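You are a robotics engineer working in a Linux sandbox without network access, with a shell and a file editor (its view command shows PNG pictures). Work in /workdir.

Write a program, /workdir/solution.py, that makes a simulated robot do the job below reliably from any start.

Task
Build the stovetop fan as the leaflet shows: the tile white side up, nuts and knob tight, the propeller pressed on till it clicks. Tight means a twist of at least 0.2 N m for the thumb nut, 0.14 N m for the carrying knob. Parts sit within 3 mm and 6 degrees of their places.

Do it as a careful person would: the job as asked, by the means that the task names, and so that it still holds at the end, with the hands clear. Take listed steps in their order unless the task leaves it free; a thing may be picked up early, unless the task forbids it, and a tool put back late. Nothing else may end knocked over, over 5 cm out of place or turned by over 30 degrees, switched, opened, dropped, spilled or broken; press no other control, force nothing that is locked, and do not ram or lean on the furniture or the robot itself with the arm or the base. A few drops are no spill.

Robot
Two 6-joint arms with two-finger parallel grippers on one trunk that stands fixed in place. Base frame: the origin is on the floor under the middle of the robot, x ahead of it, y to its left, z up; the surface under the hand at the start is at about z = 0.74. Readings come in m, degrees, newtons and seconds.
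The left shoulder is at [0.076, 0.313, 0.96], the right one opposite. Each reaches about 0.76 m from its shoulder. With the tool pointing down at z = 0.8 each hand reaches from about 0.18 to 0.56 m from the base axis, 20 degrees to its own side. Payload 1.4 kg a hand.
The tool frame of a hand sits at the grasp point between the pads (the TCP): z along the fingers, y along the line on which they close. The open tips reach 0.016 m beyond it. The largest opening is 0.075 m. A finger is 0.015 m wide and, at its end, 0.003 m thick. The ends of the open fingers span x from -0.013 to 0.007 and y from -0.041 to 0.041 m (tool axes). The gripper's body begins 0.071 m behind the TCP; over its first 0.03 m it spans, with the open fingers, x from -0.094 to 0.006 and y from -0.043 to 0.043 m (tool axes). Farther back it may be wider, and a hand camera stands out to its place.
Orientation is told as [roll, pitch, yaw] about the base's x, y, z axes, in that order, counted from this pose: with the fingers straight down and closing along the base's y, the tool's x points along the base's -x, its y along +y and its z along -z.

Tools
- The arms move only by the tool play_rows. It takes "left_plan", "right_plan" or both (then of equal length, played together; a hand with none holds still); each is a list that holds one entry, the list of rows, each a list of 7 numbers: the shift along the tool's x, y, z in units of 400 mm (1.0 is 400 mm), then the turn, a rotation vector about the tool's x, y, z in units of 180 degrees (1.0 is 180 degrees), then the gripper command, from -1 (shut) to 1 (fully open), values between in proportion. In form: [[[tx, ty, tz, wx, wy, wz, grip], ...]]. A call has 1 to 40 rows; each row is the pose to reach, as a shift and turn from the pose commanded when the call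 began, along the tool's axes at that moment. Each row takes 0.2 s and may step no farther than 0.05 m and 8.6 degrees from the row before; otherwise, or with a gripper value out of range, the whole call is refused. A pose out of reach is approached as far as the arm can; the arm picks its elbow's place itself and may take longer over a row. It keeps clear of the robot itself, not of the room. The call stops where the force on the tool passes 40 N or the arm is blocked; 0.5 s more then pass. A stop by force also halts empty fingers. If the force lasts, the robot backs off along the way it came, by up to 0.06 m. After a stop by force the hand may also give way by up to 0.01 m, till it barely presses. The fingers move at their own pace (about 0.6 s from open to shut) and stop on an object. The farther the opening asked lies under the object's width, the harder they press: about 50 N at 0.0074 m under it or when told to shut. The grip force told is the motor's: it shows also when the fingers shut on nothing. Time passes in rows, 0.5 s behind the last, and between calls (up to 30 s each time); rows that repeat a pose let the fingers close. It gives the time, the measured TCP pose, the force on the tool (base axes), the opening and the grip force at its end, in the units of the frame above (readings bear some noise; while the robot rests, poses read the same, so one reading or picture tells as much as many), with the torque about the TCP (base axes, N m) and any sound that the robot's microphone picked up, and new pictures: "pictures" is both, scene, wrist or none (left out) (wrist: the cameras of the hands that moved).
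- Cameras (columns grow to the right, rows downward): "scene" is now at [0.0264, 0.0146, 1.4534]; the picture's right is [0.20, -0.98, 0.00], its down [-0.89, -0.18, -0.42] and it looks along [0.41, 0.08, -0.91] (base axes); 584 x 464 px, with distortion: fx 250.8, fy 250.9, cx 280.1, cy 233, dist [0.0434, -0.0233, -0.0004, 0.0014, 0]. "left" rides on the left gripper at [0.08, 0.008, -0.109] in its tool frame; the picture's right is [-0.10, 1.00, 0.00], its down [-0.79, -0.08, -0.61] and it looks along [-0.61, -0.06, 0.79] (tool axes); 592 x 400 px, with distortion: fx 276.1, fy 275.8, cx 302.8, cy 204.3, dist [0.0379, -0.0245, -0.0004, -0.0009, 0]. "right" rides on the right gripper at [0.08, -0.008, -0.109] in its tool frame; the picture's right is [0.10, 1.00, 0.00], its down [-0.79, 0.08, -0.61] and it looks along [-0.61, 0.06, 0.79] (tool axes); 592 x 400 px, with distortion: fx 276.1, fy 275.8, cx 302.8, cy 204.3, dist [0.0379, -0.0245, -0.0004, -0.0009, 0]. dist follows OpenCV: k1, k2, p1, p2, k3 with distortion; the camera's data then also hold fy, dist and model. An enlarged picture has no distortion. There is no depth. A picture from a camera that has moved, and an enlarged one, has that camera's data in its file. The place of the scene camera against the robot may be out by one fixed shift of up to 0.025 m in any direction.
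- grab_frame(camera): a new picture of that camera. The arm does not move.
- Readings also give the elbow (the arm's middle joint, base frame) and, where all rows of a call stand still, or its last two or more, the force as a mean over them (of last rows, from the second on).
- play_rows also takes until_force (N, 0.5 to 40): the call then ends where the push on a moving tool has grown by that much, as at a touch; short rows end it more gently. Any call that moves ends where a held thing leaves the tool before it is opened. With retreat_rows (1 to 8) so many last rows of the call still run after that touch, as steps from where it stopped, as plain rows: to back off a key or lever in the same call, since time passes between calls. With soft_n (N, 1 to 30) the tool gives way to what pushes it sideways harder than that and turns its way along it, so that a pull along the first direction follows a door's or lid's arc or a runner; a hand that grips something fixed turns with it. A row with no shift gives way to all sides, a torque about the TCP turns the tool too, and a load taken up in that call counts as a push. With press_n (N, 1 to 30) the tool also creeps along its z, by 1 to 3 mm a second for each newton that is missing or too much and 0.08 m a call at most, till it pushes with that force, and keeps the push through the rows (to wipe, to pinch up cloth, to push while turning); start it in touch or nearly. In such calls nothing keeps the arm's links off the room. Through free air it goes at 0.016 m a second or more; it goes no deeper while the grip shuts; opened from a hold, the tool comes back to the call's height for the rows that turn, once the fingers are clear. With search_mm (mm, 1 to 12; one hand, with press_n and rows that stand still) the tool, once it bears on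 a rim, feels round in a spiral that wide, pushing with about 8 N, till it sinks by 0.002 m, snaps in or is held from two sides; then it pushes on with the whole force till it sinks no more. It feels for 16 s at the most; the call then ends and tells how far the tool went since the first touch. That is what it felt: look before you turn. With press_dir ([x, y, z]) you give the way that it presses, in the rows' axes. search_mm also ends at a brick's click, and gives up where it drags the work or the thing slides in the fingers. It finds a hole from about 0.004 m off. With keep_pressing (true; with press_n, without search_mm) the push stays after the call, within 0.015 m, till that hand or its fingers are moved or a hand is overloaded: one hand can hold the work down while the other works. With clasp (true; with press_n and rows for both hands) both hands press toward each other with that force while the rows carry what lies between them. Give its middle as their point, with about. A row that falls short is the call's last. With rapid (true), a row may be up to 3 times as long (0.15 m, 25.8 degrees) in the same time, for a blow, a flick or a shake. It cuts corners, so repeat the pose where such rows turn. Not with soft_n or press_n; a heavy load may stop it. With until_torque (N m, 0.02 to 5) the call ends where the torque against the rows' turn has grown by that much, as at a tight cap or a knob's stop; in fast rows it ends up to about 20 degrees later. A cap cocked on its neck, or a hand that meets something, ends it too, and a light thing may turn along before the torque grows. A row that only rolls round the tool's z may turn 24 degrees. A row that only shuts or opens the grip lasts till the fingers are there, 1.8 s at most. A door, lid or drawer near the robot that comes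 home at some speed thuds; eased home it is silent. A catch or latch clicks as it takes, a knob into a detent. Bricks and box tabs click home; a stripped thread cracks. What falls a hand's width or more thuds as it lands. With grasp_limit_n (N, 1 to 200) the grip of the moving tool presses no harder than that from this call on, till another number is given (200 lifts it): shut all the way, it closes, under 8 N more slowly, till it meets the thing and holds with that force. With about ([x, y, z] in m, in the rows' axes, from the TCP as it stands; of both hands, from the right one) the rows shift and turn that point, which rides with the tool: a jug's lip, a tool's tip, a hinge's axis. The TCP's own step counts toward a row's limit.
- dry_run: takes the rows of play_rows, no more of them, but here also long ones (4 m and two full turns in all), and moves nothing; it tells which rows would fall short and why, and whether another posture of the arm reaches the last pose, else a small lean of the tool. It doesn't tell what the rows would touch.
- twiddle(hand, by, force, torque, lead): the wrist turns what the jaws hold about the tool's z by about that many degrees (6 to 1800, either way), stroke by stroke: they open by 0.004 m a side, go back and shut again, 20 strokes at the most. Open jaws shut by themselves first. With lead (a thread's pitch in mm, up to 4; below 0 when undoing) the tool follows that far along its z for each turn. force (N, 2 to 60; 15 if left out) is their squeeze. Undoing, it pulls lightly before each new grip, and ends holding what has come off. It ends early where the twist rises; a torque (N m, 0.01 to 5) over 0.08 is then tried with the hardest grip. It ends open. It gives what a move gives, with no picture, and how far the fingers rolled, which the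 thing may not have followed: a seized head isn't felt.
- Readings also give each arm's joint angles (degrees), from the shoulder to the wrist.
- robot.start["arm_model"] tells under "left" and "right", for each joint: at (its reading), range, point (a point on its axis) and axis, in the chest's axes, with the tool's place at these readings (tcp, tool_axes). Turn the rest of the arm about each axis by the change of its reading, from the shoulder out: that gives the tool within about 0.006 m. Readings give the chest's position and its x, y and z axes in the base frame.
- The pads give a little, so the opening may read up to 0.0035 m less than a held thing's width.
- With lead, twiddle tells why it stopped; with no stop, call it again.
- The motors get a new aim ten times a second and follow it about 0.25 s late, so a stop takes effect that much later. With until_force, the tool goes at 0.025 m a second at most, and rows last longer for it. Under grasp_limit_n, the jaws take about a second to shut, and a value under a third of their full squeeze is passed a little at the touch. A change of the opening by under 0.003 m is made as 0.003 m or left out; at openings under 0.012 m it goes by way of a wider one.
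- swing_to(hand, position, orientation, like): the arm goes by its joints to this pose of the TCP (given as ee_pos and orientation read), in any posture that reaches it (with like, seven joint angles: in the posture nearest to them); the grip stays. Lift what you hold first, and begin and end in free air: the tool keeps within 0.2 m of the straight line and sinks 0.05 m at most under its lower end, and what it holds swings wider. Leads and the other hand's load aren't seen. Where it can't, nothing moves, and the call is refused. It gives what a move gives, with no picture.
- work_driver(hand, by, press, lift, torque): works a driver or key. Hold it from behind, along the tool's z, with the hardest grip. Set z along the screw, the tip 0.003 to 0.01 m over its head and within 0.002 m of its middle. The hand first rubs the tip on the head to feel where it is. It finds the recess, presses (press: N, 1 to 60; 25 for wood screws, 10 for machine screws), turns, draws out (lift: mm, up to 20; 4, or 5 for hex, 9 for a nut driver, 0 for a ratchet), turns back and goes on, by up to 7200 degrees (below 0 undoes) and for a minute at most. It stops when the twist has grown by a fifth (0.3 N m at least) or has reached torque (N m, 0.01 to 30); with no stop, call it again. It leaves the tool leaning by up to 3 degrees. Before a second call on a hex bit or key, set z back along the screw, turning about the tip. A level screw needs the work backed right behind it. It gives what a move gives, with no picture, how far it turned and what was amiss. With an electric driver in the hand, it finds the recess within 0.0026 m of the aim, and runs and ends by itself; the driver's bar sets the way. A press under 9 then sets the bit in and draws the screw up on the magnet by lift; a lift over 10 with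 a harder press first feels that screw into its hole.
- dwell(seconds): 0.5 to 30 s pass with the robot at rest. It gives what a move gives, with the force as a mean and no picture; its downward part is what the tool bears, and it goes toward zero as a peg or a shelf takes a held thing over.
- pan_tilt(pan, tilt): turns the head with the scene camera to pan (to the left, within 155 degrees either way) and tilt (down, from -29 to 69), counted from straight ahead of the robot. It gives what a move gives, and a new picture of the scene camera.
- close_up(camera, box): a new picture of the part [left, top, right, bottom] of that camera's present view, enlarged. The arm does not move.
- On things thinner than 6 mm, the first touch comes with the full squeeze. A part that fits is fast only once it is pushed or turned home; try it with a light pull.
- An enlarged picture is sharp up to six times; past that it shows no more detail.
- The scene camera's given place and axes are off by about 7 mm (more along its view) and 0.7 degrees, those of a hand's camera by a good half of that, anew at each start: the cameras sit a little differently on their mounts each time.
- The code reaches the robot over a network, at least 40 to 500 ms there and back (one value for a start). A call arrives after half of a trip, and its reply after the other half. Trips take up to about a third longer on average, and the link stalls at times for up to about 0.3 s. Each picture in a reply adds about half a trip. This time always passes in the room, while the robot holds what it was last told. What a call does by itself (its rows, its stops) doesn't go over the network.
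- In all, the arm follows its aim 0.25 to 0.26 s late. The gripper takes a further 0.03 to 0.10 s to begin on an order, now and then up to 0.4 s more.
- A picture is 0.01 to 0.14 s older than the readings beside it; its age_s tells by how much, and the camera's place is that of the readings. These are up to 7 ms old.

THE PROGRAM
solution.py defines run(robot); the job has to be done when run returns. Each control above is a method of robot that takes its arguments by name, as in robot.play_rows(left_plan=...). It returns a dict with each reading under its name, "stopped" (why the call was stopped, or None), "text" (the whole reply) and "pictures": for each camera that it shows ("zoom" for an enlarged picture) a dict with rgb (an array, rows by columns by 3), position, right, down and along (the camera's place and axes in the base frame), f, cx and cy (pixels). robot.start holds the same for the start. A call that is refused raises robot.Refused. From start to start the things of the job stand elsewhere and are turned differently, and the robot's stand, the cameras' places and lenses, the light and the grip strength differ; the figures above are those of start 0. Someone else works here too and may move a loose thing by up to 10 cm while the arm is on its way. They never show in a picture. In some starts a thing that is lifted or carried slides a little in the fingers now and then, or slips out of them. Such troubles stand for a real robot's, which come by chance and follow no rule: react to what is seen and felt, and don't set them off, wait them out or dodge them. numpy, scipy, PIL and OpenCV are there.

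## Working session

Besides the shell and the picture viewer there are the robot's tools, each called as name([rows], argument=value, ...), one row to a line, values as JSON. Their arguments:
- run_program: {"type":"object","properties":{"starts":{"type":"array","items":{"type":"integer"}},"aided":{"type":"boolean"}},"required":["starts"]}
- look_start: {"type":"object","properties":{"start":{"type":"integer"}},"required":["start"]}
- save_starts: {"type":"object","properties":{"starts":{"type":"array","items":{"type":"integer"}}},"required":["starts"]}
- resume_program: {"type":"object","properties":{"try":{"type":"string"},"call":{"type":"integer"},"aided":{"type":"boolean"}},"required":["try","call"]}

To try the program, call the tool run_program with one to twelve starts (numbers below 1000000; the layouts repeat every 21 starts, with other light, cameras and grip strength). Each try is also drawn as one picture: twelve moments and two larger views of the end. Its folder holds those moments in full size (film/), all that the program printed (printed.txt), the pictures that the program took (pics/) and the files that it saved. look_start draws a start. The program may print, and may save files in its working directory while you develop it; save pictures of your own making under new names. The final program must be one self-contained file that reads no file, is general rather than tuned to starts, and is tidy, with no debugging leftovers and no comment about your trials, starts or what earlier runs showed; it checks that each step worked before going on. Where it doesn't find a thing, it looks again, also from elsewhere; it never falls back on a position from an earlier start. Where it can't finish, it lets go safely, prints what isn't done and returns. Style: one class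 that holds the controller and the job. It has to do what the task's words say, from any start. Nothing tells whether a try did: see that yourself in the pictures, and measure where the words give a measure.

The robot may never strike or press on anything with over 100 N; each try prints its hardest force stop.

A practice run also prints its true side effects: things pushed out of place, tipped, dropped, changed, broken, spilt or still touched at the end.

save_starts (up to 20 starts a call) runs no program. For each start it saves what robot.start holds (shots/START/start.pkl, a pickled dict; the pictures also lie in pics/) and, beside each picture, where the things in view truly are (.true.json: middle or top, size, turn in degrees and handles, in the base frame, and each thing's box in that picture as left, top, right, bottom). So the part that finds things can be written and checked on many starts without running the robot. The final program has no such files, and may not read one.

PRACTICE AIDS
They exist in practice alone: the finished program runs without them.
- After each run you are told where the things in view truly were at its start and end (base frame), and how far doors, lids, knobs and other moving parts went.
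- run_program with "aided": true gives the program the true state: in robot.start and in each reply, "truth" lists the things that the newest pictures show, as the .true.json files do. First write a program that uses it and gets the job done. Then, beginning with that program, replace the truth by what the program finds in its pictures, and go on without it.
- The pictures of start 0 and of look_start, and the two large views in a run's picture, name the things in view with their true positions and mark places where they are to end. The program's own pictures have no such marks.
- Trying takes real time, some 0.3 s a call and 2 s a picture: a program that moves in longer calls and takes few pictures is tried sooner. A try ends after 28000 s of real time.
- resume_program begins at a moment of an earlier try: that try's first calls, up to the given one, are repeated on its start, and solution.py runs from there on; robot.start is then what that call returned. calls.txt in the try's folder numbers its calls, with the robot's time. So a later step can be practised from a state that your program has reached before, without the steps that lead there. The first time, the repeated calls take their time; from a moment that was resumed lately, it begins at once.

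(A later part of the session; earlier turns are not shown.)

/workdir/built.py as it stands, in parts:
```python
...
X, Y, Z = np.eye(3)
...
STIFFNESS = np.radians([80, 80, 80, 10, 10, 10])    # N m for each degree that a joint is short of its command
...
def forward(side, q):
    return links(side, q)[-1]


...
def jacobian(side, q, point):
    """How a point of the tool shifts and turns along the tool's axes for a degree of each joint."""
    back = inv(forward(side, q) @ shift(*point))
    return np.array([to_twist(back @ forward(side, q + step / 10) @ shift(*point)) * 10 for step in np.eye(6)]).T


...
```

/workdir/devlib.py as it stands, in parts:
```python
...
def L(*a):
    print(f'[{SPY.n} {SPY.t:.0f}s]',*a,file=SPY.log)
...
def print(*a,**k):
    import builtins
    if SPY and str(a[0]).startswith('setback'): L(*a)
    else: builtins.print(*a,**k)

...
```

```bash
cd /workdir; sed -n 94,113p runs/069_start17/log.txt | cut -c1-200; sed -n 972,990p runs/069_start17/log.txt | cut -c1-200; ls runs/069_start17/fits | grep -i knob | head -40; cat mont.py
```

```text
[112 179s] PICK knob ('left', 330, 20) [490.5  -15.81]
[114 184s]     mv l  d [  8.   -7.8   9.2 -23.1   2.2   4.9] err [-0.2   0.45  0.1  -0.19  0.29 -0.05] mm [ 0.9  2.6 -4.3] F [ 0.9  0.3 -0.9] sag [ 0.1  0.2  0.2 -0.  -0.2  0.2]
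[115 184s]   fit knob q=0.77 at [489.42 -13.13 739.73] yaw -1.4 tilt 0.6 d [-1.13  2.64  2.19 -0.34  0.07 -0.  ]
[116 186s]     mv l  d [-0.1  0.3  1.4 -1.6 -0.6 -0.1] err [-0.33 -0.09 -0.31  0.11  0.04 -0.45] mm [3.1 1.9 2.1] F [-2.8  2.5 -0.3] sag [ 0.1  0.2  0.1  0.  -0.2  0.2]
[117 186s]   fit knob q=0.75 at [489.22 -13.76 739.54] yaw -1.4 tilt 0.5 d [-0.19 -0.63 -0.2   0.02  0.01 -0.  ]
[118 188s]     mv l  d [ 0.4  5.2 -0.3 -4.6 -0.1  0.5] err [-0.26 -0.18 -0.05  0.15  0.04 -0.38] mm [1.8 2.1 1.8] F [ 1.5 -0.9  0. ] sag [ 0.1  0.2  0.1  0.  -0.2  0.2]
[119 188s]   fit knob q=0.73 at [488.38 -14.47 739.79] yaw -1.4 tilt 0.7 d [-0.82 -0.73  0.25 -0.17 -0.12 -0.  ]
[120 190s]     mv l  d [ 0.   0.   0.3 -0.3 -1.   0.3] err [-0.11 -0.01 -0.11  0.11  0.21 -0.36] mm [1.2 1.4 0.5] F [ 1.9 -1.6 -0.9] sag [ 0.1  0.2  0.1  0.  -0.2  0.2]
[121 190s]   fit knob q=0.72 at [489.39 -13.6  739.75] yaw -1.4 tilt 0.9 d [ 0.98  0.9  -0.04 -0.06 -0.14 -0.  ]
[123 192s]   fit knob q=0.68 at [489.73 -12.57 740.01] yaw -1.9 tilt 0.6 d [-0.21  0.41  0.36  0.06 -0.71 -0.19]
[123 192s]   fit knob q=0.68 at [489.72 -12.56 740.02] yaw -1.9 tilt 0.6 d [-0.22  0.42  0.37  0.1  -0.71 -0.2 ]
[123 192s]   fit knob q=0.68 at [489.7  -12.53 740.04] yaw -1.9 tilt 0.5 d [-0.25  0.44  0.39  0.12 -0.68 -0.22]
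[124 194s]     mv l knob d [ 0.  -4.8 -2.5  7.3  0.   0. ] err [-0.05  0.04  0.61 -0.16  0.06 -0.04] mm [-1.7  2.  -3.2] F [-0.5  0.5 -0.4] sag [ 0.1  0.2  0.3 -0.  -0.1  0.2]
[125 194s]   fit knob q=0.68 at [485.19  -8.44 786.06] yaw -1.9 tilt 0.1 d [-0.06  0.02  0.03  0.09  0.07 -0.03]
[126 198s]     mv l knob d [  1.6  11.7 -18.7   7.   -1.4  -4. ] err [-0.05 -0.5   0.62 -0.2   0.3   0.14] mm [0.2 1.3 1.6] F [-0.5  1.7  0.3] sag [ 0.1  0.2  0.3 -0.  -0.1  0.2]
[127 198s]   fit knob q=0.69 at [500.13 -38.49 771.97] yaw -7.4 tilt 0.3 d [-0.08  0.06  0.08  0.01  0.04  0.  ]
[128 200s]     mv l knob d [ 0.   2.   2.1 -4.  -0.3 -0.1] err [-0.05 -0.27  0.93 -0.7   0.19  0.14] mm [-0.   1.2 -1.7] F [-4.9  2.9 -0.5] sag [ 0.1  0.2  0.3 -0.  -0.1  0.2]
[129 202s]     mv l knob d [ 0.1  1.  -0.1 -0.9 -0.2 -0.1] err [-0.09 -0.19 -0.56  0.32  0.11 -0.19] mm [ 2.5 -0.3  4.3] F [1.8 0.1 0.9] sag [ 0.1  0.2  0.3 -0.  -0.1  0.2]
[132 206s]     mv l  d [-0. -5.  1.  4. -0. -0.] err [-0.1   0.92 -0.67  0.85 -0.06 -0.09] mm [-1.8  2.5 -5.4] F [ 1.4 -0.8  0.4] sag [ 0.1  0.2  0.1  0.  -0.2  0.2]
[133 206s]   fit knob q=0.76 at [504.3  -39.28 740.17] yaw -7.7 tilt 0.6 d [ 1.44  1.26  0.17 -0.35 -0.42 -0.  ]
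[1099 1849s] STEP 9 the knob cpu 170
[1099 1849s] PICK knob ('left', 345, 30) [603.36 210.97]
[1100 1859s]     mv r  d [-81.5 -29.2  13.2  18.8  27.5  64.8] err [-0.07 -0.85 -0.08 -0.12  0.14 -0.49] mm [-0.4 -1.4  3. ] F [ 0.5 -0.2  0.7] sag [ 0.2  0.  -0.1 -0.   0.1  0.1]
[1102 1866s]     mv l  d [ 68.7  58.9 -44.4 -33.9  -2.5  -4.3] err [ 0.04  0.38 -0.09 -0.02 -0.3   0.1 ] mm [-0.5 -1.2 -2.7] F [ 0.7 -0.1  0. ] sag [-0.1  0.   0.   0.1 -0.2 -0.1]
[1103 1866s]   fit knob q=0.05 at [646.85 219.42 740.87] yaw 1.1 tilt 0.2 d [43.64  7.58  0.42  0.07  0.11 -0.  ]
[1103 1866s] setback: the knob is not where it was
[1107 1871s]     mv l  d [-0.1 -5.1  0.2  4.9 -0.1 -0.1] err [0.19 0.42 0.04 0.04 0.07 0.06] mm [-1.4 -1.3 -3.9] F [ 0.   0.  -0.1] sag [-0.1  0.2  0.   0.1 -0.2 -0.1]
[1108 1876s]     mv l  d [-68.7 -54.5  44.7  28.9   2.9   4.5] err [ 0.05 -0.5  -0.67  0.36  0.29  0.46] mm [0.6 1.6 4.5] F [ 0.  -0.4  1.2] sag [-0.1 -0.1 -0.3  0.3 -0.1  0.1]
[1117 1876s]   fit fan q=0.62 at [342.43  15.23 739.08] yaw -47.7 tilt 0.3 d [-1.09  0.77 -0.29  0.81 -0.52  0.07]
[1118 1876s]   fit propeller q=0.84 at [ 547.72 -359.69  747.31] yaw 48.2 tilt 0.2 d [-14.95   3.62   7.31   0.14  -0.15   0.16]
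[1119 1876s]   fit motor q=0.80 at [ 499.34 -228.86  736.75] yaw -132.4 tilt 0.4 d [-9.54 -4.91 -3.25  0.37  0.11 47.57]
[1120 1876s]   fit knob q=0.48 at [443.96  31.79 739.63] yaw -4.7 tilt 0.0 d [-22.56  -8.75  -0.37   0.01   0.03  -4.72]
[1120 1876s] PICK knob ('left', 60, 0) [443.96  31.79]
[1122 1891s]     mv l  d [ 89.5  62.5 -53.    1.2  -0.3  84.3] err [ 0.75  0.31  0.24 -0.04 -0.32  0.21] mm [-5.4 -4.8 -3. ] F [-0.6 -0.1 -0.7] sag [-0.1  0.1 -0.2  0.2 -0.1  0.1]
[1123 1891s]   fit knob q=0.30 at [463.54  39.88 733.41] yaw -4.7 tilt 0.2 d [18.85  9.67 -6.22 -0.19  0.02 -0.  ]
[1123 1891s] setback: the knob is not where it was
[1127 1897s]     mv l  d [-0.  -2.1 -5.5  7.6  0.  -0. ] err [-0.05 -0.02  0.9  -0.48  0.03 -0.06] mm [-1.7  1.5 -3.7] F [ 1.8 -0.6  0.2] sag [-0.1  0.1  0.1  0.1 -0.   0.1]
[1128 1902s]     mv l  d [-90.3 -60.4  58.2  -8.8   0.4 -84.8] err [-0.18 -0.77  0.03  0.05  0.7  -0.16] mm [-2.5  1.2  2.3] F [-1.1 -1.1  0. ] sag [-0.2 -0.3  0.1  0.1  0.3 -0. ]
[1137 1902s]   fit fan q=0.63 at [342.41  15.22 738.95] yaw -47.7 tilt 0.3 d [-0.   -0.02 -0.12 -0.03  0.02  0.02]
0024_knob0.jpg
0064_knob0.jpg
0115_knob0.jpg
0117_knob0.jpg
0119_knob0.jpg
0121_knob0.jpg
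0123_knob0.jpg
0125_knob0.jpg
0127_knob0.jpg
0133_knob0.jpg
0572_knob0.jpg
0573_knob0.jpg
0574_knob0.jpg
1103_knob0.jpg
1120_knob0.jpg
1123_knob0.jpg
1140_knob0.jpg
1143_knob0.jpg
1160_knob0.jpg
1163_knob0.jpg
1180_knob0.jpg
1183_knob0.jpg
1200_knob0.jpg
1203_knob0.jpg
import sys, cv2, numpy as np
def montage(files, out, cols=2, scale=1.0, label=True):
    ims=[]
    for f in files:
        im=cv2.imread(f) if isinstance(f,str) else f
        if scale!=1: im=cv2.resize(im,None,fx=scale,fy=scale,interpolation=cv2.INTER_AREA if scale<1 else cv2.INTER_CUBIC)
        im=im.copy()
        if label and isinstance(f,str): cv2.putText(im,'/'.join(f.split('/')[-3:]).replace('pics/',''),(4,14),0,0.45,(0,255,255),1)
        ims.append(im)
    h=max(i.shape[0] for i in ims); w=max(i.shape[1] for i in ims)
    rows=(len(ims)+cols-1)//cols
    M=np.zeros((rows*h,cols*w,3),np.uint8)
    for k,im in enumerate(ims):
        r,c=divmod(k,cols); M[r*h:r*h+im.shape[0],c*w:c*w+im.shape[1]]=im
    cv2.imwrite(out,M)
if __name__=='__main__':
    montage(sys.argv[4:],sys.argv[1],int(sys.argv[2]),float(sys.argv[3]))
```

```bash
cd /workdir; F=runs/069_start17/fits; python3 mont.py tmp/m.png 3 0.7 $F/0133_knob0.jpg $F/0572_knob0.jpg $F/0574_knob0.jpg $F/1120_knob0.jpg $F/1123_knob0.jpg $F/1143_knob0.jpg; sed -n 585,612p runs/069_start17/log.txt | cut -c1-200; cat runs/069_start17/printed.txt | tail -30 | cut -c1-300
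```

```text
[545 776s] setback: the block does not show at the fan
[548 782s]     mv l block d [-0.2 -1.1 -6.5  7.6 -0.1 -0.2] err [-0.04  0.04 -0.03  0.53 -0.02 -0.19] mm [-1.3  1.6 -0.5] F [ 0.   0.  -2.9] sag [0.  0.6 1.  0.4 0.2 0.1]
[549 787s]     mv r  d [-104.7   11.6  -30.1   48.3    2.7    3.4] err [ 0.21  1.05  0.51 -0.5   0.72  0.98] mm [-0.8  0.2 -5.6] F [ 1.5 -1.2 -0.7] sag [ 0.   0.   0.4 -0.1  0.2  0.3]
[550 792s]     mv l block d [-29.6  24.9 -12.7 -10.2   8.2  15.4] err [-0.41  0.28  0.01  0.05 -0.17 -0.68] mm [-0.1  3.5 -2.3] F [-0.4  0.7 -3.4] sag [-0.2  0.7  1.   0.5  0.1 -0.2]
[551 792s]   fit block q=0.85 at [539.11 203.92 767.61] yaw -12.0 tilt 0.4 d [ 0.12  0.12  0.04  0.08 -0.03  0.06]
[552 794s]     mv l block d [ 0.4  1.4  2.8 -4.5  0.1  0.6] err [ 0.08  0.28 -0.14  0.04  0.04  0.29] mm [-0.2 -0.8 -1.6] F [-0.9  0.5 -3.2] sag [-0.2  0.8  1.   0.5  0.1 -0.1]
[553 796s]     mv l block d [-0.1  0.5  1.2 -1.8 -0.  -0.3] err [-0.03  0.05 -0.65  0.39 -0.15 -0.01] mm [ 1.9 -0.6  2.5] F [ 1.  -0.6 -1.4] sag [-0.2  0.8  1.   0.5  0.1 -0.1]
[556 800s]     mv l  d [-0.  -4.3 -1.7  6.  -0.  -0. ] err [-0.03  0.4  -0.49  0.19  0.02  0.07] mm [ 1.1  0.  -0.9] F [ 3.3 -0.5  0.9] sag [-0.  -0.1  0.5  0.   0.2 -0.2]
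[557 800s]   fit block q=0.85 at [541.72 200.71 738.33] yaw -11.7 tilt 0.2 d [-0.72  1.42 -1.67  0.19 -0.07  0.12]
[558 806s]     mv l  d [-71.4 -51.5  43.9  18.5   0.4  -0. ] err [ 0.13  0.89 -1.07 -0.43  0.38  0.44] mm [3.1 5.9 1.4] F [2.4 0.8 1.1] sag [-0.   0.3  0.5  0.   0.2  0. ]
[567 806s]   fit fan q=0.64 at [350.32  15.88 738.2 ] yaw -46.5 tilt 0.2 d [-15.22  -4.04   0.21   2.     3.69  12.08]
[568 806s]   fit propeller q=0.84 at [ 547.79 -359.73  747.21] yaw 48.1 tilt 0.2 d [-14.94   3.54   7.21   0.15  -0.16   0.15]
[569 806s]   fit block q=0.53 at [534.09 198.68 741.22] yaw -11.6 tilt 0.7 d [-40.98  -2.3    1.22   1.05   0.36 172.37]
[570 806s]   fit block q=0.51 at [549.16 196.19 740.1 ] yaw 168.5 tilt 0.4 d [39.58 13.58  0.1  -0.31  0.24 -7.54]
[571 806s]   fit motor q=0.80 at [ 499.47 -228.93  736.48] yaw -132.5 tilt 0.4 d [-9.67 -3.86 -3.52  0.36  0.14 47.54]
[572 806s]   fit knob q=0.38 at [462.25  39.75 739.55] yaw -1.4 tilt 0.1 d [-2.31 -0.79 -0.45  0.09  0.12 -1.43]
[573 806s]   fit knob q=0.51 at [603.36 210.97 740.46] yaw 1.1 tilt 0.1 d [-15.81  -2.89   0.46   0.07   0.02   1.15]
[574 806s]   fit knob q=0.25 at [455.57  40.78 739.65] yaw 3.5 tilt 0.2 d [21.54  8.12 -0.35 -0.18 -0.05  3.55]
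[575 806s]   fit nut q=0.73 at [ 402.51 -282.76  742.07] yaw -0.9 tilt 0.3 d [-1.99  0.83  2.07  0.28  0.09 -0.87]
[576 806s]   fit nut q=0.75 at [568.11 -18.78 741.72] yaw -0.9 tilt 0.2 d [-1.17  0.18  1.72  0.17  0.05 -0.91]
[577 824s]     mv l  d [ 71.2  33.4   0.6 -53.4  -0.7  -1.1] err [ 0.   -0.62  0.15  0.3  -1.03 -1.16] mm [-1.1 -1.9  2.9] F [-2.  -0.1 -0.4] sag [-0.   0.   0.5  0.2 -0.3 -0.5]
[578 824s]   fit block q=0.76 at [544.14 200.61 737.23] yaw -11.4 tilt 0.5 d [ 9.41  3.9  -4.12  0.15  0.45  0.23]
[578 824s]   fit block q=0.75 at [544.11 200.64 737.22] yaw -11.4 tilt 0.5 d [-0.04  0.02 -0.02  0.02  0.04  0.01]
[578 824s]   fit block q=0.59 at [544.14 200.64 737.19] yaw 168.6 tilt 0.5 d [ 0.01 -0.02 -0.04 -0.04 -0.03  0.02]
[579 828s]     mv l  d [ -8.   15.5 -30.6  31.6 -13.5 -44.7] err [ 0.08  0.4  -0.76 -0.01  0.53  0.89] mm [3.3 0.3 0.3] F [-0.3 -0.1 -0.3] sag [ 0.   0.2  0.1  0.1 -0.1 -0.1]
[580 828s]   fit block q=0.76 at [541.52 200.94 737.65] yaw -11.5 tilt 0.3 d [-2.64 -0.19  0.43 -0.13  0.32 -0.15]
[580 828s]   fit block q=0.76 at [541.51 200.94 737.64] yaw -11.6 tilt 0.3 d [-0.01 -0.01 -0.01  0.    0.02 -0.01]
[580 828s]   fit block q=0.56 at [541.56 201.09 737.69] yaw 168.9 tilt 0.5 d [-0.01 -0.16  0.03 -0.18  0.15  0.41]
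setback: the block does not show at the fan
setback: the knob is not where it was
setback: the knob is not where it was
setback: the knob is not where it was
setback: the knob is not where it was
setback: the knob is not where it was
setback: the knob is not where it was
FAILED the knob
```

View /workdir/tmp/m.png

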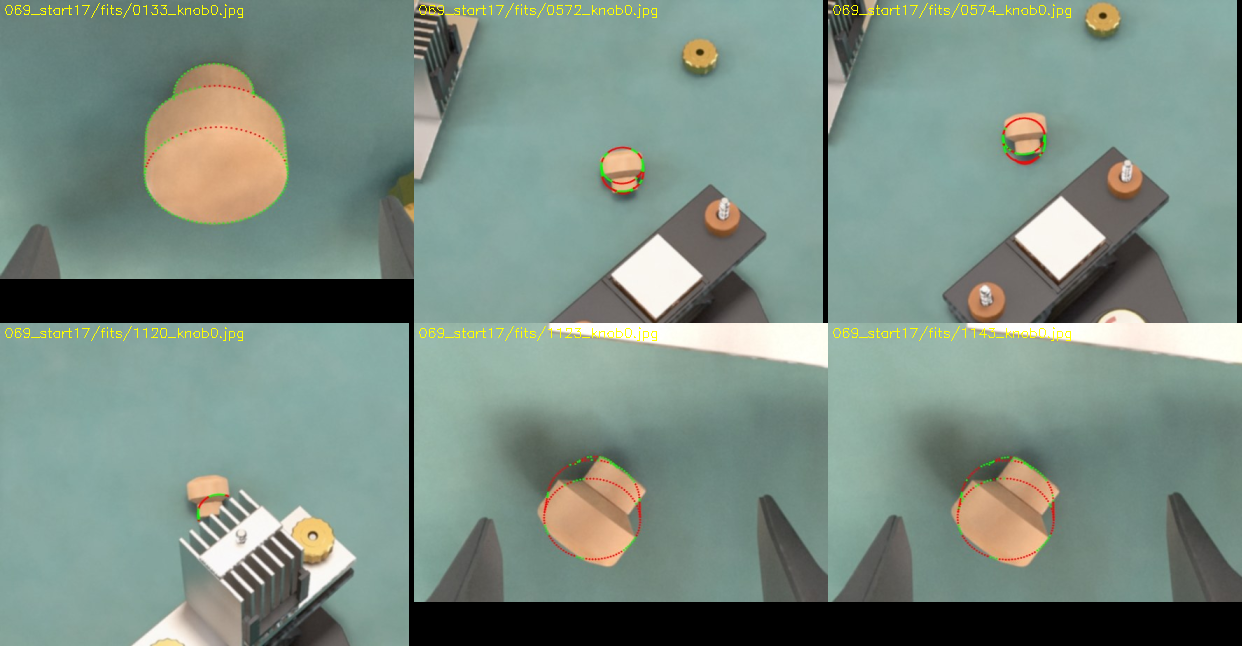

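```bash
cd /workdir; F=runs/069_start17/film; python3 - <<'E'
import cv2
im=cv2.imread('runs/069_start17/film/02_144s.png');print(im.shape)
E
python3 mont.py tmp/m.png 2 1 $F/02_144s.png $F/03_285s.png $F/04_405s.png $F/05_641s.png; sed -n 114,160p runs/069_start17/log.txt | cut -c1-200
```

```text
(400, 640, 3)
[133 206s] MAKE_REACHABLE foot
[133 206s] DRAW_NEARER foot
[134 213s]     mv l  d [-97.2 -75.6  75.    9.5   0.2   0.1] err [ 0.15 -0.93 -0.07  0.3   0.9   0.96] mm [-1.6 -0.   3.3] F [ 0.6 -1.  -0.1] sag [ 0.2 -0.3  0.   0.2  0.3  0.2]
[136 221s]     mv r  d [ 74.9  57.3 -31.3 -65.7  15.1 102.4] err [ 0.04 -0.21  0.84 -0.53 -0.65 -0.78] mm [-3.3  1.8 -2.4] F [-1.9 -1.   0.2] sag [-0.1 -0.3  0.5 -0.  -0.1 -0.1]
[137 221s]   fit foot q=0.76 at [ 645.16 -145.9   739.46] yaw -100.7 tilt 0.5 d [ 2.09  4.06 -0.24 -0.13 -0.41 -0.88]
[138 223s]     mv r  d [-0.4  4.4 -1.3 -3.3  0.5  0.5] err [ 0.07  0.54 -0.38  0.21  0.02  0.02] mm [-0.   0.7 -3.6] F [-0.8 -0.4 -0.6] sag [-0.1 -0.1  0.4  0.1 -0.1 -0.1]
[139 223s]   fit foot q=0.70 at [ 644.69 -145.23  739.19] yaw -100.6 tilt 0.3 d [-0.58 -0.59 -0.27 -0.2  -0.05  0.12]
[140 225s]     mv r  d [ 0.   1.2  0.2 -1.7  0.1  0.1] err [ 0.11  0.1  -0.25  0.03  0.17  0.21] mm [0.9 0.9 0.7] F [-0.6 -0.6  0.9] sag [-0.1 -0.1  0.4  0.1 -0.1 -0.1]
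[141 227s]     mv r  d [-0.1 -0.1  0.3 -0.  -0.2 -0.2] err [ 0.01  0.02 -0.16  0.4   0.01  0.1 ] mm [-0.3  0.  -0.4] F [1.8 0.2 2. ] sag [-0.1 -0.1  0.4  0.1 -0.1 -0.1]
[142 233s]     mv r  d [  3.1 -10.6  21.3 -10.4   2.4   2. ] err [-0.51  0.66 -0.29 -1.7   1.02  0.41] mm [ 6.9 -6.3  1.6] F [2.1 0.2 0.7] sag [-0.1 -0.1  0.4  0.1 -0.1 -0.1]
[144 236s]     mv r  d [ 0.  -6.1 -1.1  7.1  0.   0. ] err [-0.02  0.78 -0.14 -0.43 -0.01 -0.02] mm [ 0.5 -0.1 -5. ] F [-0.5 -0.2  0.2] sag [-0.1  0.1  0.3 -0.1 -0.1 -0.1]
[145 236s]   fit foot q=0.73 at [ 590.45 -145.13  739.1 ] yaw -101.7 tilt 0.4 d [ 2.94 16.32 -0.17  0.09  0.1  -1.08]
[145 236s] PICK foot ('right', 180, 45) [ 590.45 -145.13]
[148 250s]     mv r  d [ -11.2   19.3  -53.2   67.9  -61.1 -170.9] err [ 0.18 -0.3   0.36 -0.07  0.96  0.65] mm [-1.1 -0.9 -0.4] F [-4.3  0.  -0.5] sag [-0.  -0.   0.5 -0.1  0.4  0.2]
[149 250s]   fit foot q=0.71 at [ 588.06 -144.84  739.14] yaw -101.3 tilt 0.3 d [ 0.2  -2.4   0.06 -0.62  0.02  0.4 ]
[150 252s]     mv r  d [-0.1  1.5  0.6 -1.3 -0.9 -1.1] err [ 0.06 -0.24  0.54 -0.23  0.1  -0.04] mm [-1.2  0.1 -0.6] F [-0.6  0.3 -0.3] sag [-0.  -0.1  0.7 -0.2  0.4  0.2]
[151 252s]   fit foot q=0.62 at [ 588.22 -145.16  739.51] yaw -101.3 tilt 0.2 d [ 0.28  0.22  0.37  0.04 -0.28 -0.01]
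[152 255s]     mv r  d [ 1.4  3.5  1.2 -6.2  0.3  2. ] err [-0.06  0.25 -0.73  0.41 -0.34 -0.54] mm [1.7 0.4 1.5] F [ 1.9 -0.1  1. ] sag [-0.  -0.1  0.7 -0.2  0.4  0.2]
[153 255s]   fit foot q=0.54 at [ 587.93 -143.03  739.35] yaw -100.0 tilt 0.5 d [-2.04 -0.7  -0.16  0.11 -0.49  1.28]
[154 256s]     mv r  d [ 0.5  0.   0.   0.3  0.8 -0.4] err [-0.26  0.09 -0.17 -0.28 -0.79 -0.15] mm [ 2.  -0.1  1.4] F [-0.6 -0.3 -0.5] sag [-0.  -0.1  0.7 -0.2  0.4  0.2]
[155 256s]   fit foot q=0.52 at [ 587.86 -142.37  739.43] yaw -99.9 tilt 0.3 d [-0.64 -0.18  0.09  0.08  0.19  0.1 ]
[156 258s]     mv r  d [0.3 0.  0.  0.3 0.7 0.2] err [-0.08  0.03 -0.14 -0.28 -0.45 -0.01] mm [1.6 0.7 1.2] F [0.9 0.2 0.4] sag [-0.  -0.1  0.7 -0.2  0.4  0.2]
[157 258s]   fit foot q=0.55 at [ 588.   -143.34  739.93] yaw -101.1 tilt 0.7 d [ 0.93  0.3   0.49  0.62  0.53 -1.2 ]
[159 260s]   fit foot q=0.55 at [ 588.37 -143.16  739.7 ] yaw -100.0 tilt 0.3 d [-0.48 -1.62 -0.19 -0.68 -0.34  0.15]
[159 260s]   fit foot q=0.54 at [ 588.37 -143.18  739.69] yaw -100.0 tilt 0.3 d [-0.46 -1.62 -0.19 -0.69 -0.33  0.16]
[159 260s]   fit foot q=0.54 at [ 588.34 -143.11  739.68] yaw -100.0 tilt 0.3 d [-0.52 -1.66 -0.2  -0.68 -0.34  0.18]
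[160 264s]     mv r foot d [-0.8 -3.2 -4.8  8.7 -0.2 -1. ] err [-0.05  2.98  1.69  0.18  0.88 -0.59] mm [-13.8  -4.6 -35.5] F [-0.5 -0.7 -6.6] sag [-0.  -0.1  0.7 -0.2  0.4  0.2]
[161 264s]   fit foot q=0.52 at [ 567.82 -155.64  749.1 ] yaw -99.0 tilt 5.4 d [-1.18 -0.22 -0.68 -0.33 -0.75  0.7 ]
[162 269s]     mv r foot d [ 28.7 -15.5  24.7  10.8  -4.2 -35.2] err [-0.17  1.88  0.59 -1.04  2.77  0.08] mm [  1.4  -9.3 -19.4] F [-1.9 -1.6 -5.8] sag [-0.2  1.8  1.3 -1.2  0.4  0.3]
[163 269s]   fit foot q=0.49 at [346.22   7.53 750.17] yaw -45.1 tilt 2.6 d [-0.73 -0.29  0.04  0.1   0.56 -0.42]
[164 271s]     mv r foot d [ 0.4  0.5  0.8 -2.6 -2.2 -0.2] err [ 0.19 -0.36 -0.    0.12  2.15 -0.4 ] mm [ 2.3 -3.5 -0.6] F [-2.2 -0.8 -5.8] sag [-0.1  1.6  1.3 -1.2  2.6  0.1]
[165 273s]     mv r foot d [-0.2  1.4  0.7 -1.8 -2.2  0.4] err [ 0.11 -0.7  -0.14  0.58  0.86  0.55] mm [ 0.6 -1.5  4.3] F [ 0.5 -0.1 -3.2] sag [-0.1  1.6  1.3 -1.2  2.6  0.1]
[168 278s]     mv r  d [-1.8 -2.  -4.6  8.4  0.3 -2.5] err [ 0.03 -0.01 -0.15 -0.14 -0.23 -0.2 ] mm [0.8 1.5 0.8] F [-2.3 -0.6 -0.9] sag [-0.  -0.1  0.6 -0.2  0.4  0.1]
[169 278s]   fit foot q=0.67 at [348.44  14.55 740.16] yaw -46.6 tilt 0.7 d [ 3.78 -0.5   0.16 -0.63  0.27 -1.45]
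[170 278s]   fit foot q=0.71 at [348.31  13.79 738.9 ] yaw -46.3 tilt 0.7 d [ 0.48 -0.61 -1.27  1.11  0.23  0.26]
[171 285s]     mv l  d [103.2   7.1  -0.7  -5.9  -1.1  -3.4] err [ 0.11  1.26  0.15 -0.3  -0.87 -0.65] mm [-1.9 -1.6 -5.3] F [0.5 0.6 0.2] sag [ 0.2  0.3  0.1  0.  -0.2 -0.1]
[172 285s]   fit foot q=0.78 at [347.9   17.13 738.04] yaw -46.8 tilt 0.5 d [-2.73  2.08 -1.96 -0.05  0.47 -0.5 ]
[173 292s]     mv l  d [-34.6   8.9   6.6 -14.  -27.8 -71.8] err [-0.3   0.56  0.13 -0.14  1.15  0.98] mm [-0.9  4.7 -3.8] F [ 0.7  0.  -1.5] sag [ 0.1  0.6  0.1 -0.  -0.2  0.4]
[174 292s]   fit foot q=0.68 at [350.96  17.88 739.03] yaw -46.6 tilt 0.5 d [-1.45  3.12 -0.97 -0.01  0.5   0.23]
[175 300s]     mv l  d [-68.4 -17.3  -5.5  19.7  28.3  74.3] err [-0.18 -1.2  -0.19  0.31  0.05 -0.68] mm [-1.2  0.5  4.8] F [-1.1 -1.1 -1.3] sag [-0.   0.  -0.   0.1 -0.1  0. ]
[176 308s]     mv r  d [ 12.9 -14.3  14.5  -9.3  43.9 103.9] err [-0.26  0.21  0.12  0.34 -1.04 -0.74] mm [-2.3 -1.1 -1.2] F [-1.7 -1.6 -1.6] sag [-0.  -0.   0.7 -0.1  0.4  0.1]
[177 308s]   fit foot q=0.67 at [348.5   15.51 739.8 ] yaw -47.0 tilt 0.5 d [ 0.33 -1.2  -0.2  -0.44  0.22 -0.23]
[178 313s]     mv r  d [ 4.5 -4.3  0.5  3.3  1.  45. ] err [-0.09  0.14 -0.12  0.02 -0.24 -0.36] mm [ 0.2  0.2 -0.2] F [-1.9 -1.5 -0.6] sag [-0.1  0.1  0.6 -0.   0.3 -0.1]
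[179 313s]   fit foot q=0.73 at [349.55  17.24 739.88] yaw -46.7 tilt 0.8 d [-0.13  0.43 -0.12 -0.04  0.8   0.13]
[180 320s]     mv r  d [-111.1  -37.9   28.8   -1.     0.1  -43.2] err [ 0.42 -0.89 -0.67 -0.7   0.49  0.59] mm [ 3.6 -5.1  5.5] F [-0.4  1.7 -0.2] sag [ 0.1 -0.4  0.3 -0.4  0.3  0.2]
[181 320s] TRUE the foot [0.322, 0.003, 0.791] -47.0 
[181 320s] checkpoint s1
```

View /workdir/tmp/m.png

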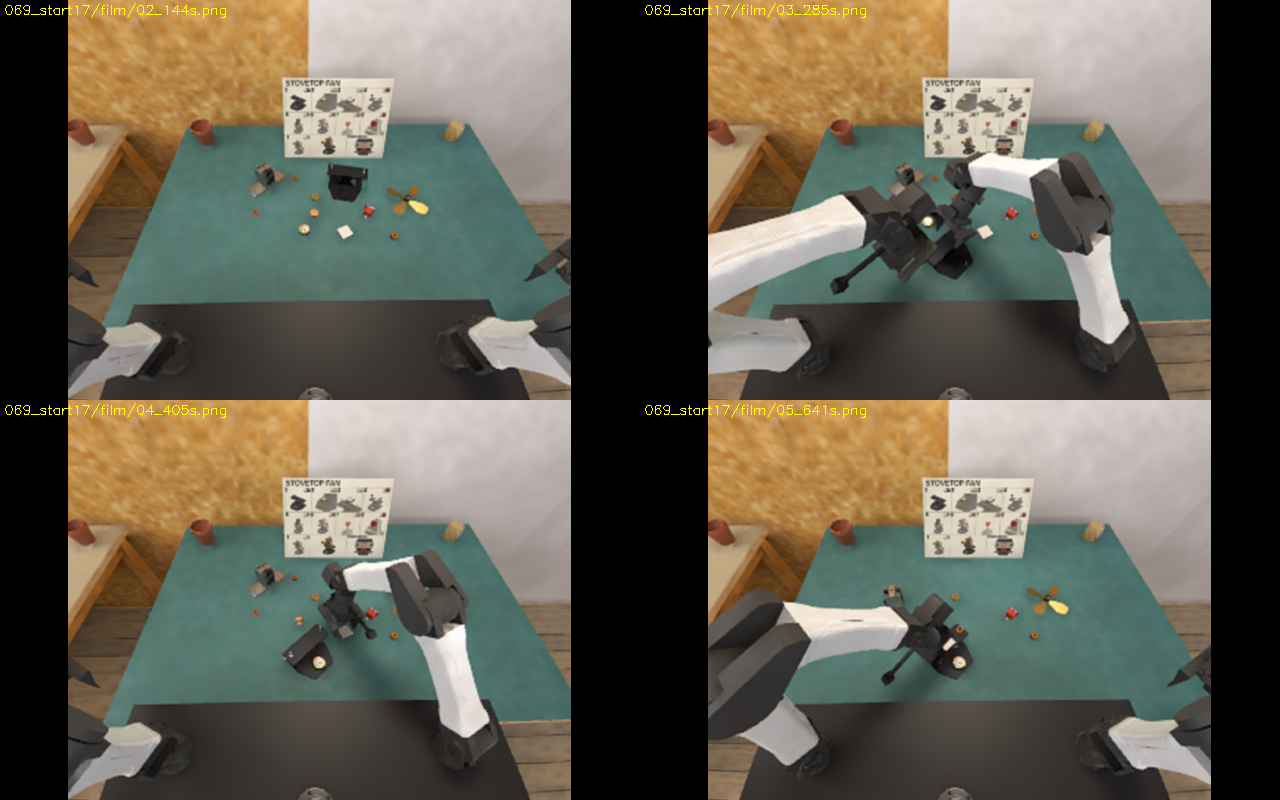

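```bash
cd /workdir; ls runs | tail -30 | tr '\n' ' '; echo; for f in runs/06[789]_*/log.txt; do grep -H -B3 -E "setback: the fingers do not hold|does not show between" $f | cut -c1-190 | sed 's/runs\///;s/\/log.txt//' | grep -E "setback|mv" | tail -6; done | cut -c1-170 | head -60
cat > tmp/w.py <<'E'
import pickle,glob
exec(open('built.py').read())
np.set_printoptions(precision=2,suppress=True,linewidth=200)
for name,pt in(('foot',[0,0,45]),('block',[0,0,55]),('motor',[0,0,10]),('propeller',[0,0,20])):
  A=[];B=[]
  for f in glob.glob('runs/06[789]_*/mv.pkl'):
    try: M=pickle.load(open(f,'rb'))
    except: continue
    for n,side,q0,bef,goal,q,s0,strain,load,a,k in M:
        free=(a[1] if len(a)>1 else k.get('free',True))
        if load==name and free and np.abs(goal-q0).max()>8 and not np.any(strain):
            T=forward(side,goal);p=np.array([0,0,10.])+T[:3,:3].T@np.array([0,0,-(pt[2]-10)])
            lev=jacobian(side,goal,p)[:3].T*180/np.pi/1000
            A.append(lev@(-Z@T[:3,:3])/STIFFNESS);B.append(q-goal+s0)
  A,B=np.array(A),np.array(B)
  print(name,len(A),'w per joint',(A*B).sum(0)/(A*A).sum(0))
  for j in range(1,6):
    c=np.linalg.lstsq(np.c_[A[:,j],np.ones(len(A))],B[:,j],rcond=None)[0];print('  j',j+1,c,'rms before',B[:,j].std().round(2),'after',(B[:,j]-c[0]*A[:,j]-c[1]).std().round(2))
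E
python3 tmp/w.py
```

```text
065_start1 066_start1 067_start1 067_start12 067_start8 067_start9 068_start0 068_start1 068_start12 068_start16 068_start17 068_start18 068_start2 068_start3 068_start4 068_start7 068_start8 068_start9 069_start0 069_start1 069_start12 069_start16 069_start17 069_start18 069_start2 069_start4 069_start5 069_start7 069_start8 069_start9 
068_start0-[118 202s]     mv l motor d [-0.  -3.4 -2.8  6.3 -0.  -0. ] err [-0.    0.05 -0.06 -0.41 -0.07  0.02] mm [ 1.6 -1.2 -0.3] F [ 0.1  0.  -1.1] sag [-0.1  0.5  0.
068_start0-[119 204s]     mv l motor d [ 0.   3.4  2.7 -5.5  0.1 -0. ] err [ 0.04  0.02 -0.04  0.17 -0.06  0.01] mm [-0.7 -0.2  0.1] F [-0.4 -0.4 -0.8] sag [-0.1  0.5  0.
068_start0:[119 204s] setback: the fingers do not hold the motor
068_start0-[122 208s]     mv l motor d [-0.  -3.4 -2.9  6.3  0.  -0. ] err [ 0.03 -0.2   0.35 -0.8  -0.03  0.06] mm [ 1.3 -1.2 -0.3] F [-0.4  0.5 -1.4] sag [-0.1  0.5  0.
068_start0-[123 210s]     mv l motor d [-0.1  3.6  2.6 -5.7  0.1 -0.1] err [ 0.03 -0.05 -0.02  0.07 -0.08  0.  ] mm [-0.3 -0.4  0.4] F [-0.7  0.7 -0.1] sag [-0.1  0.5  0.
068_start0:[123 210s] setback: the fingers do not hold the motor
068_start1:[541 822s] setback: the nut does not show between the fingers
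068_start16-[121 189s]     mv r motor d [ 0.  -0.9 -6.3  7.1  0.   0. ] err [-0.1   0.48  0.99 -0.62  0.   -0.06] mm [-2.  -1.9 -8.4] F [-3.6 -1.4 -1.8] sag [ 0.2  0.3 -0
068_start16-[122 191s]     mv r motor d [ 0.3  0.5  6.3 -7.4 -0.   0.1] err [-0.21 -0.74  1.05 -0.36 -0.02 -0.04] mm [-0.5 -2.3  1.7] F [-6.4 -2.  -0.5] sag [ 0.2  0.3 -0
068_start16:[122 191s] setback: the fingers do not hold the motor
068_start16-[125 195s]     mv r motor d [ 0.  -1.2 -5.7  6.9  0.   0. ] err [-0.06  0.63  0.59 -0.23 -0.05 -0.02] mm [-2.6 -1.6 -7.8] F [ 0.6  0.4 -1.3] sag [ 0.2  0.3 -0
068_start16-[126 198s]     mv r motor d [ 0.3  1.5  3.8 -6.1  0.   0.1] err [-0.21 -0.27  0.14  0.27  0.05 -0.05] mm [-0.1 -2.3  1.7] F [-1.  -0.3 -0.5] sag [ 0.2  0.3 -0
068_start16:[126 198s] setback: the fingers do not hold the motor
068_start18-[138 202s]     mv r motor d [-0.  -3.  -3.2  6.2 -0.  -0. ] err [-0.12 -0.31  0.12 -0.35  0.05  0.01] mm [ 1.8 -0.2  1.7] F [-3.8 -1.3 -0.7] sag [ 0.   0.6  0
068_start18-[139 204s]     mv r motor d [ 0.1  3.2  3.1 -5.8 -0.1 -0.4] err [-0.04  0.13 -0.18  0.38  0.06 -0.12] mm [-0.6 -0.9 -0.2] F [-1.3 -0.5 -0.6] sag [ 0.   0.6  0
068_start18:[139 204s] setback: the fingers do not hold the motor
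068_start18-[142 207s]     mv r motor d [ 0.  -3.  -3.2  6.2  0.   0. ] err [-0.01 -0.5   0.39 -0.62 -0.02 -0.08] mm [1.4 0.7 1.9] F [-1.5 -0.2 -1.1] sag [ 0.   0.6  0.3 
068_start18-[143 209s]     mv r motor d [ 0.1  3.4  2.9 -5.8 -0.   0.2] err [ 0.09 -0.15  0.16  0.02  0.01  0.22] mm [-1.   0.4  0.5] F [-0.5 -0.8 -1.1] sag [0.  0.6 0.3 
068_start18:[143 209s] setback: the fingers do not hold the motor
068_start3-[196 342s]     mv l  d [0.  0.  0.  0.5 0.4 0.6] err [-0.01 -0.08  0.17  0.19 -0.37 -0.41] mm [-1.4 -0.1 -0.1] F [ 1.2 -0.1  0.3] sag [-0.1  0.   0.2 -0.   0.2
068_start3:[198 345s] setback: the fingers do not hold the foot
068_start7-[121 172s]     mv r motor d [ 0.  -2.4 -3.7  6.1  0.   0. ] err [-0.15 -0.15  0.45 -0.1  -0.13 -0.15] mm [-0.9 -1.6 -0.7] F [-2.9 -1.5 -1.1] sag [ 0.1  0.6 -0.
068_start7-[122 174s]     mv r motor d [ 0.2  2.5  2.8 -5.7  0.1 -0. ] err [ 0.02 -0.36  0.56 -0.23 -0.02 -0.18] mm [-1.  -0.5  0.5] F [-1.3 -0.3 -0.2] sag [ 0.1  0.4 -0.
068_start7:[122 174s] setback: the fingers do not hold the motor
068_start7-[125 177s]     mv r motor d [ 0.  -2.4 -3.7  6.1  0.   0. ] err [-0.08  0.15  0.13 -0.28 -0.01 -0.08] mm [ 0.5 -0.5 -1.7] F [ 0.5  0.4 -0.7] sag [ 0.1  0.4 -0.
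068_start7-[126 179s]     mv r motor d [ 0.1  2.6  3.1 -5.7  0.   0.3] err [ 0.05  0.03  0.39 -0.26 -0.02 -0.15] mm [-1.2 -0.3 -1.9] F [-1.3 -0.7 -0.6] sag [0.1 0.4 0.1 0
068_start7:[126 179s] setback: the fingers do not hold the motor
069_start0-[414 658s]     mv l spacer d [ 0.   2.6 -1.9  0.   0.   0.4] err [-0.01 -0.75 -0.46  2.31  0.08 -0.16] mm [-3.9  4.2  8.1] F [-0.8  2.7  4.1] sag [-0.1 -0.8  0
069_start0:[416 658s] setback: the spacer does not show between the fingers
069_start1:[622 1132s] setback: the nut does not show between the fingers
069_start1:[690 1219s] setback: the nut does not show between the fingers
069_start12:[960 1459s] setback: the nut does not show between the fingers
069_start12-[1010 1521s]     mv r nut d [0.  1.5 0.  0.  0.  0. ] err [-0.01 -1.3  -0.12  0.12 -0.04  0.01] mm [2.  1.5 9.7] F [-3.2 -1.6 -0.1] sag [ 0.1  0.5 -0.1  0.3  
069_start12:[1012 1521s] setback: the nut does not show between the fingers
069_start12:[1064 1582s] setback: the nut does not show between the fingers
069_start12-[1114 1643s]     mv r nut d [0.  0.  0.  0.  0.8 3.2] err [-0.06  0.04 -0.07  0.36 -0.32 -0.38] mm [-1.4 -0.7  0.2] F [-0.9 -1.1 -1.4] sag [-0.2  0.2 -0.1  0.
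069_start12:[1116 1643s] setback: the nut does not show between the fingers
069_start5:[896 1280s] setback: the nut does not show between the fingers
069_start7:[1018 1457s] setback: the nut does not show between the fingers
069_start7:[1136 1569s] setback: the nut does not show between the fingers
069_start7:[1208 1646s] setback: the nut does not show between the fingers
069_start7:[1270 1718s] setback: the nut does not show between the fingers
069_start7:[1352 1804s] setback: the nut does not show between the fingers
069_start7:[1451 1905s] setback: the nut does not show between the fingers
foot 50 w per joint [-1.25e+11  6.28e+00  7.42e+00  3.48e+00  4.76e+00 -8.28e+00]
  j 2 [ 6.52 -0.07] rms before 0.68 after 0.64
  j 3 [3.17 0.77] rms before 0.46 after 0.46
  j 4 [ 3.67 -0.33] rms before 1.3 after 0.56
  j 5 [4.73 0.02] rms before 1.2 after 0.56
  j 6 [-4.09  0.16] rms before 0.38 after 0.38
block 58 w per joint [ 2.33e+10  3.36e+00  4.22e+00  2.22e+00  2.85e+00 -7.27e+00]
  j 2 [ 4.82 -0.47] rms before 0.63 after 0.6
  j 3 [-7.57  2.42] rms before 1.37 after 1.35
  j 4 [ 2.62 -0.23] rms before 0.94 after 0.59
  j 5 [ 2.8  -0.08] rms before 0.43 after 0.29
  j 6 [-7.06 -0.08] rms before 0.37 after 0.37
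motor 38 w per joint [-9.87e+11  1.14e+00  7.98e-01  6.60e-01  1.52e+00 -6.87e+00]
  j 2 [ 1.69 -0.16] rms before 0.37 after 0.37
  j 3 [-1.17  0.46] rms before 0.26 after 0.26
  j 4 [ 0.67 -0.01] rms before 0.32 after 0.23
  j 5 [ 1.46 -0.05] rms before 0.38 after 0.35
  j 6 [-8.46 -0.03] rms before 0.33 after 0.32
propeller 17 w per joint [-8.82e+11  2.24e+00 -1.07e+00  1.67e+00  7.50e-01 -5.87e+00]
  j 2 [ 2.42 -0.06] rms before 0.54 after 0.52
  j 3 [-6.61  0.93] rms before 0.58 after 0.57
  j 4 [1.37 0.16] rms before 0.66 after 0.57
  j 5 [ 0.86 -0.1 ] rms before 0.62 after 0.49
  j 6 [-4.75 -0.11] rms before 0.48 after 0.43
```

```bash
cd /workdir; for f in runs/06[789]_*/log.txt; do python3 - "$f" <<'E'
import sys,re
f=sys.argv[1];L=open(f).read().split('\n');pk=0;last=''
for i,l in enumerate(L):
    if 'PICK' in l: pk+=1;last=l
    if 'setback: the fingers do not hold' in l and not ('068' in f and 'motor' in l):
        n=l.split()[-1]
        prev=[x for x in L[max(0,i-12):i] if f'fit {n}' in x][-1:]
        nxt=[x for x in L[i:i+60] if f'fit {n}' in x][:2]
        print(f[5:-8],'pick#',pk,last[:70],'|',l[:14]);
        for x in prev+nxt: print('     ',x[:95])
E
done; grep -c PICK runs/069_*/log.txt | tr '\n' ' '
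```

```text
068_start3 pick# 5 [183 316s] PICK foot ('left', 180, 60) [607.56 -13.45] | [198 345s] set
      [197 342s]   fit foot q=0.57 at [608.3  -16.72 741.23] yaw 105.0 tilt 0.2 d [-1.11 -0.18 -0.14 
      [204 360s]   fit foot q=0.16 at [358.84  14.42 747.53] yaw 135.9 tilt 5.1 d [ 1.13  0.06  0.02 
      [204 360s]   fit foot q=0.17 at [358.23  15.55 747.72] yaw 137.3 tilt 5.5 d [ 2.36 -0.33  0.11 
runs/069_start0/log.txt:17 runs/069_start1/log.txt:20 runs/069_start12/log.txt:21 runs/069_start16/log.txt:15 runs/069_start17/log.txt:22 runs/069_start18/log.txt:18 runs/069_start2/log.txt:14 runs/069_start4/log.txt:14 runs/069_start5/log.txt:18 runs/069_start7/log.txt:21 runs/069_start8/log.txt:16 runs/069_start9/log.txt:9 
```

```bash
cd /workdir; for f in runs/06[89]_*/log.txt; do echo $f | cut -c6-17; grep -h "setback" $f | cut -d' ' -f4- | sort | uniq -c | sed 's/^ */    /'; done 2>/dev/null | grep -v "no hand can move" | tr '\n' ';' | sed 's/;06/\n06/g' | cut -c1-330
```

```text
068_start0/l;    12 the fingers do not hold the motor
068_start1/l;    1 the left arm was stopped: stopped in row 5 (left hand): the held thing left the tool; the commanded pose is now the measured one;    1 the nut does not show between the fingers;    6 the nut does not show on its stud;    1 the right arm was stopped: stopped in row 7 (right hand): the held thing left the tool; 
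068_start12/;    1 no hand can reach the thermometer;    1 the thermometer does not sit in its place;    4 the thermometer is not where it was
068_start16/;    12 the fingers do not hold the motor
068_start17/;    5 no hand can reach the thermometer;    1 the foot is not where it was;    1 the thermometer does not sit in its place
068_start18/;    12 the fingers do not hold the motor
068_start2/l;    1 the spacer is not where it was;    5 the thermometer is not where it was
068_start3/l;    1 the fingers do not hold the foot;    1 the tile is not where it was
068_start4/l;    5 no hand can reach the thermometer;    1 the thermometer does not sit in its place
068_start7/l;    12 the fingers do not hold the motor
068_start8/l;    3 no hand can reach the thermometer;    2 the thermometer does not sit in its place;    1 the thermometer is not where it was
068_start9/l;    5 no hand can reach the thermometer;    1 the thermometer does not sit in its place
069_start0/l;    1 the left arm was stopped: stopped in row 7 (left hand): the held thing left the tool; the commanded pose is now the measured one;    1 the spacer does not show between the fingers
069_start1/l;    1 the block is not where it was;    5 the fan does not show;    2 the nut does not show between the fingers
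069_start12/;    6 the nut does not show between the fingers;    1 the right arm was stopped: stopped in row 9 (right hand): the held thing left the tool; the commanded pose is now the measured one;    1 the tile does not sit in its place
069_start16/;    1 the tile does not sit in its place
069_start17/;    1 the block does not show at the fan;    6 the knob is not where it was
069_start18/;    1 the motor is not where it was;    1 the spacer does not sit in its place
069_start2/l
069_start4/l;    1 the left arm was stopped: stopped in row 7 (left hand): the held thing left the tool; the commanded pose is now the measured one;    1 the right arm was stopped: stopped in row 5 (right hand): the held thing left the tool; the commanded pose is now the measured one
069_start5/l;    1 the block is not where it was;    1 the left arm was stopped: stopped in row 7 (left hand): the held thing left the tool; the commanded pose is now the measured one;    1 the nut does not show between the fingers
069_start7/l;    8 the nut does not show between the fingers
069_start8/l;    1 the tile is not where it was
069_start9/l;    5 the block is not to be seen;    1 the left arm was stopped: stopped in row 15 (left hand): the held thing left the tool; the commanded pose is now the measured one;    1 the spacer is not where it was;
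```

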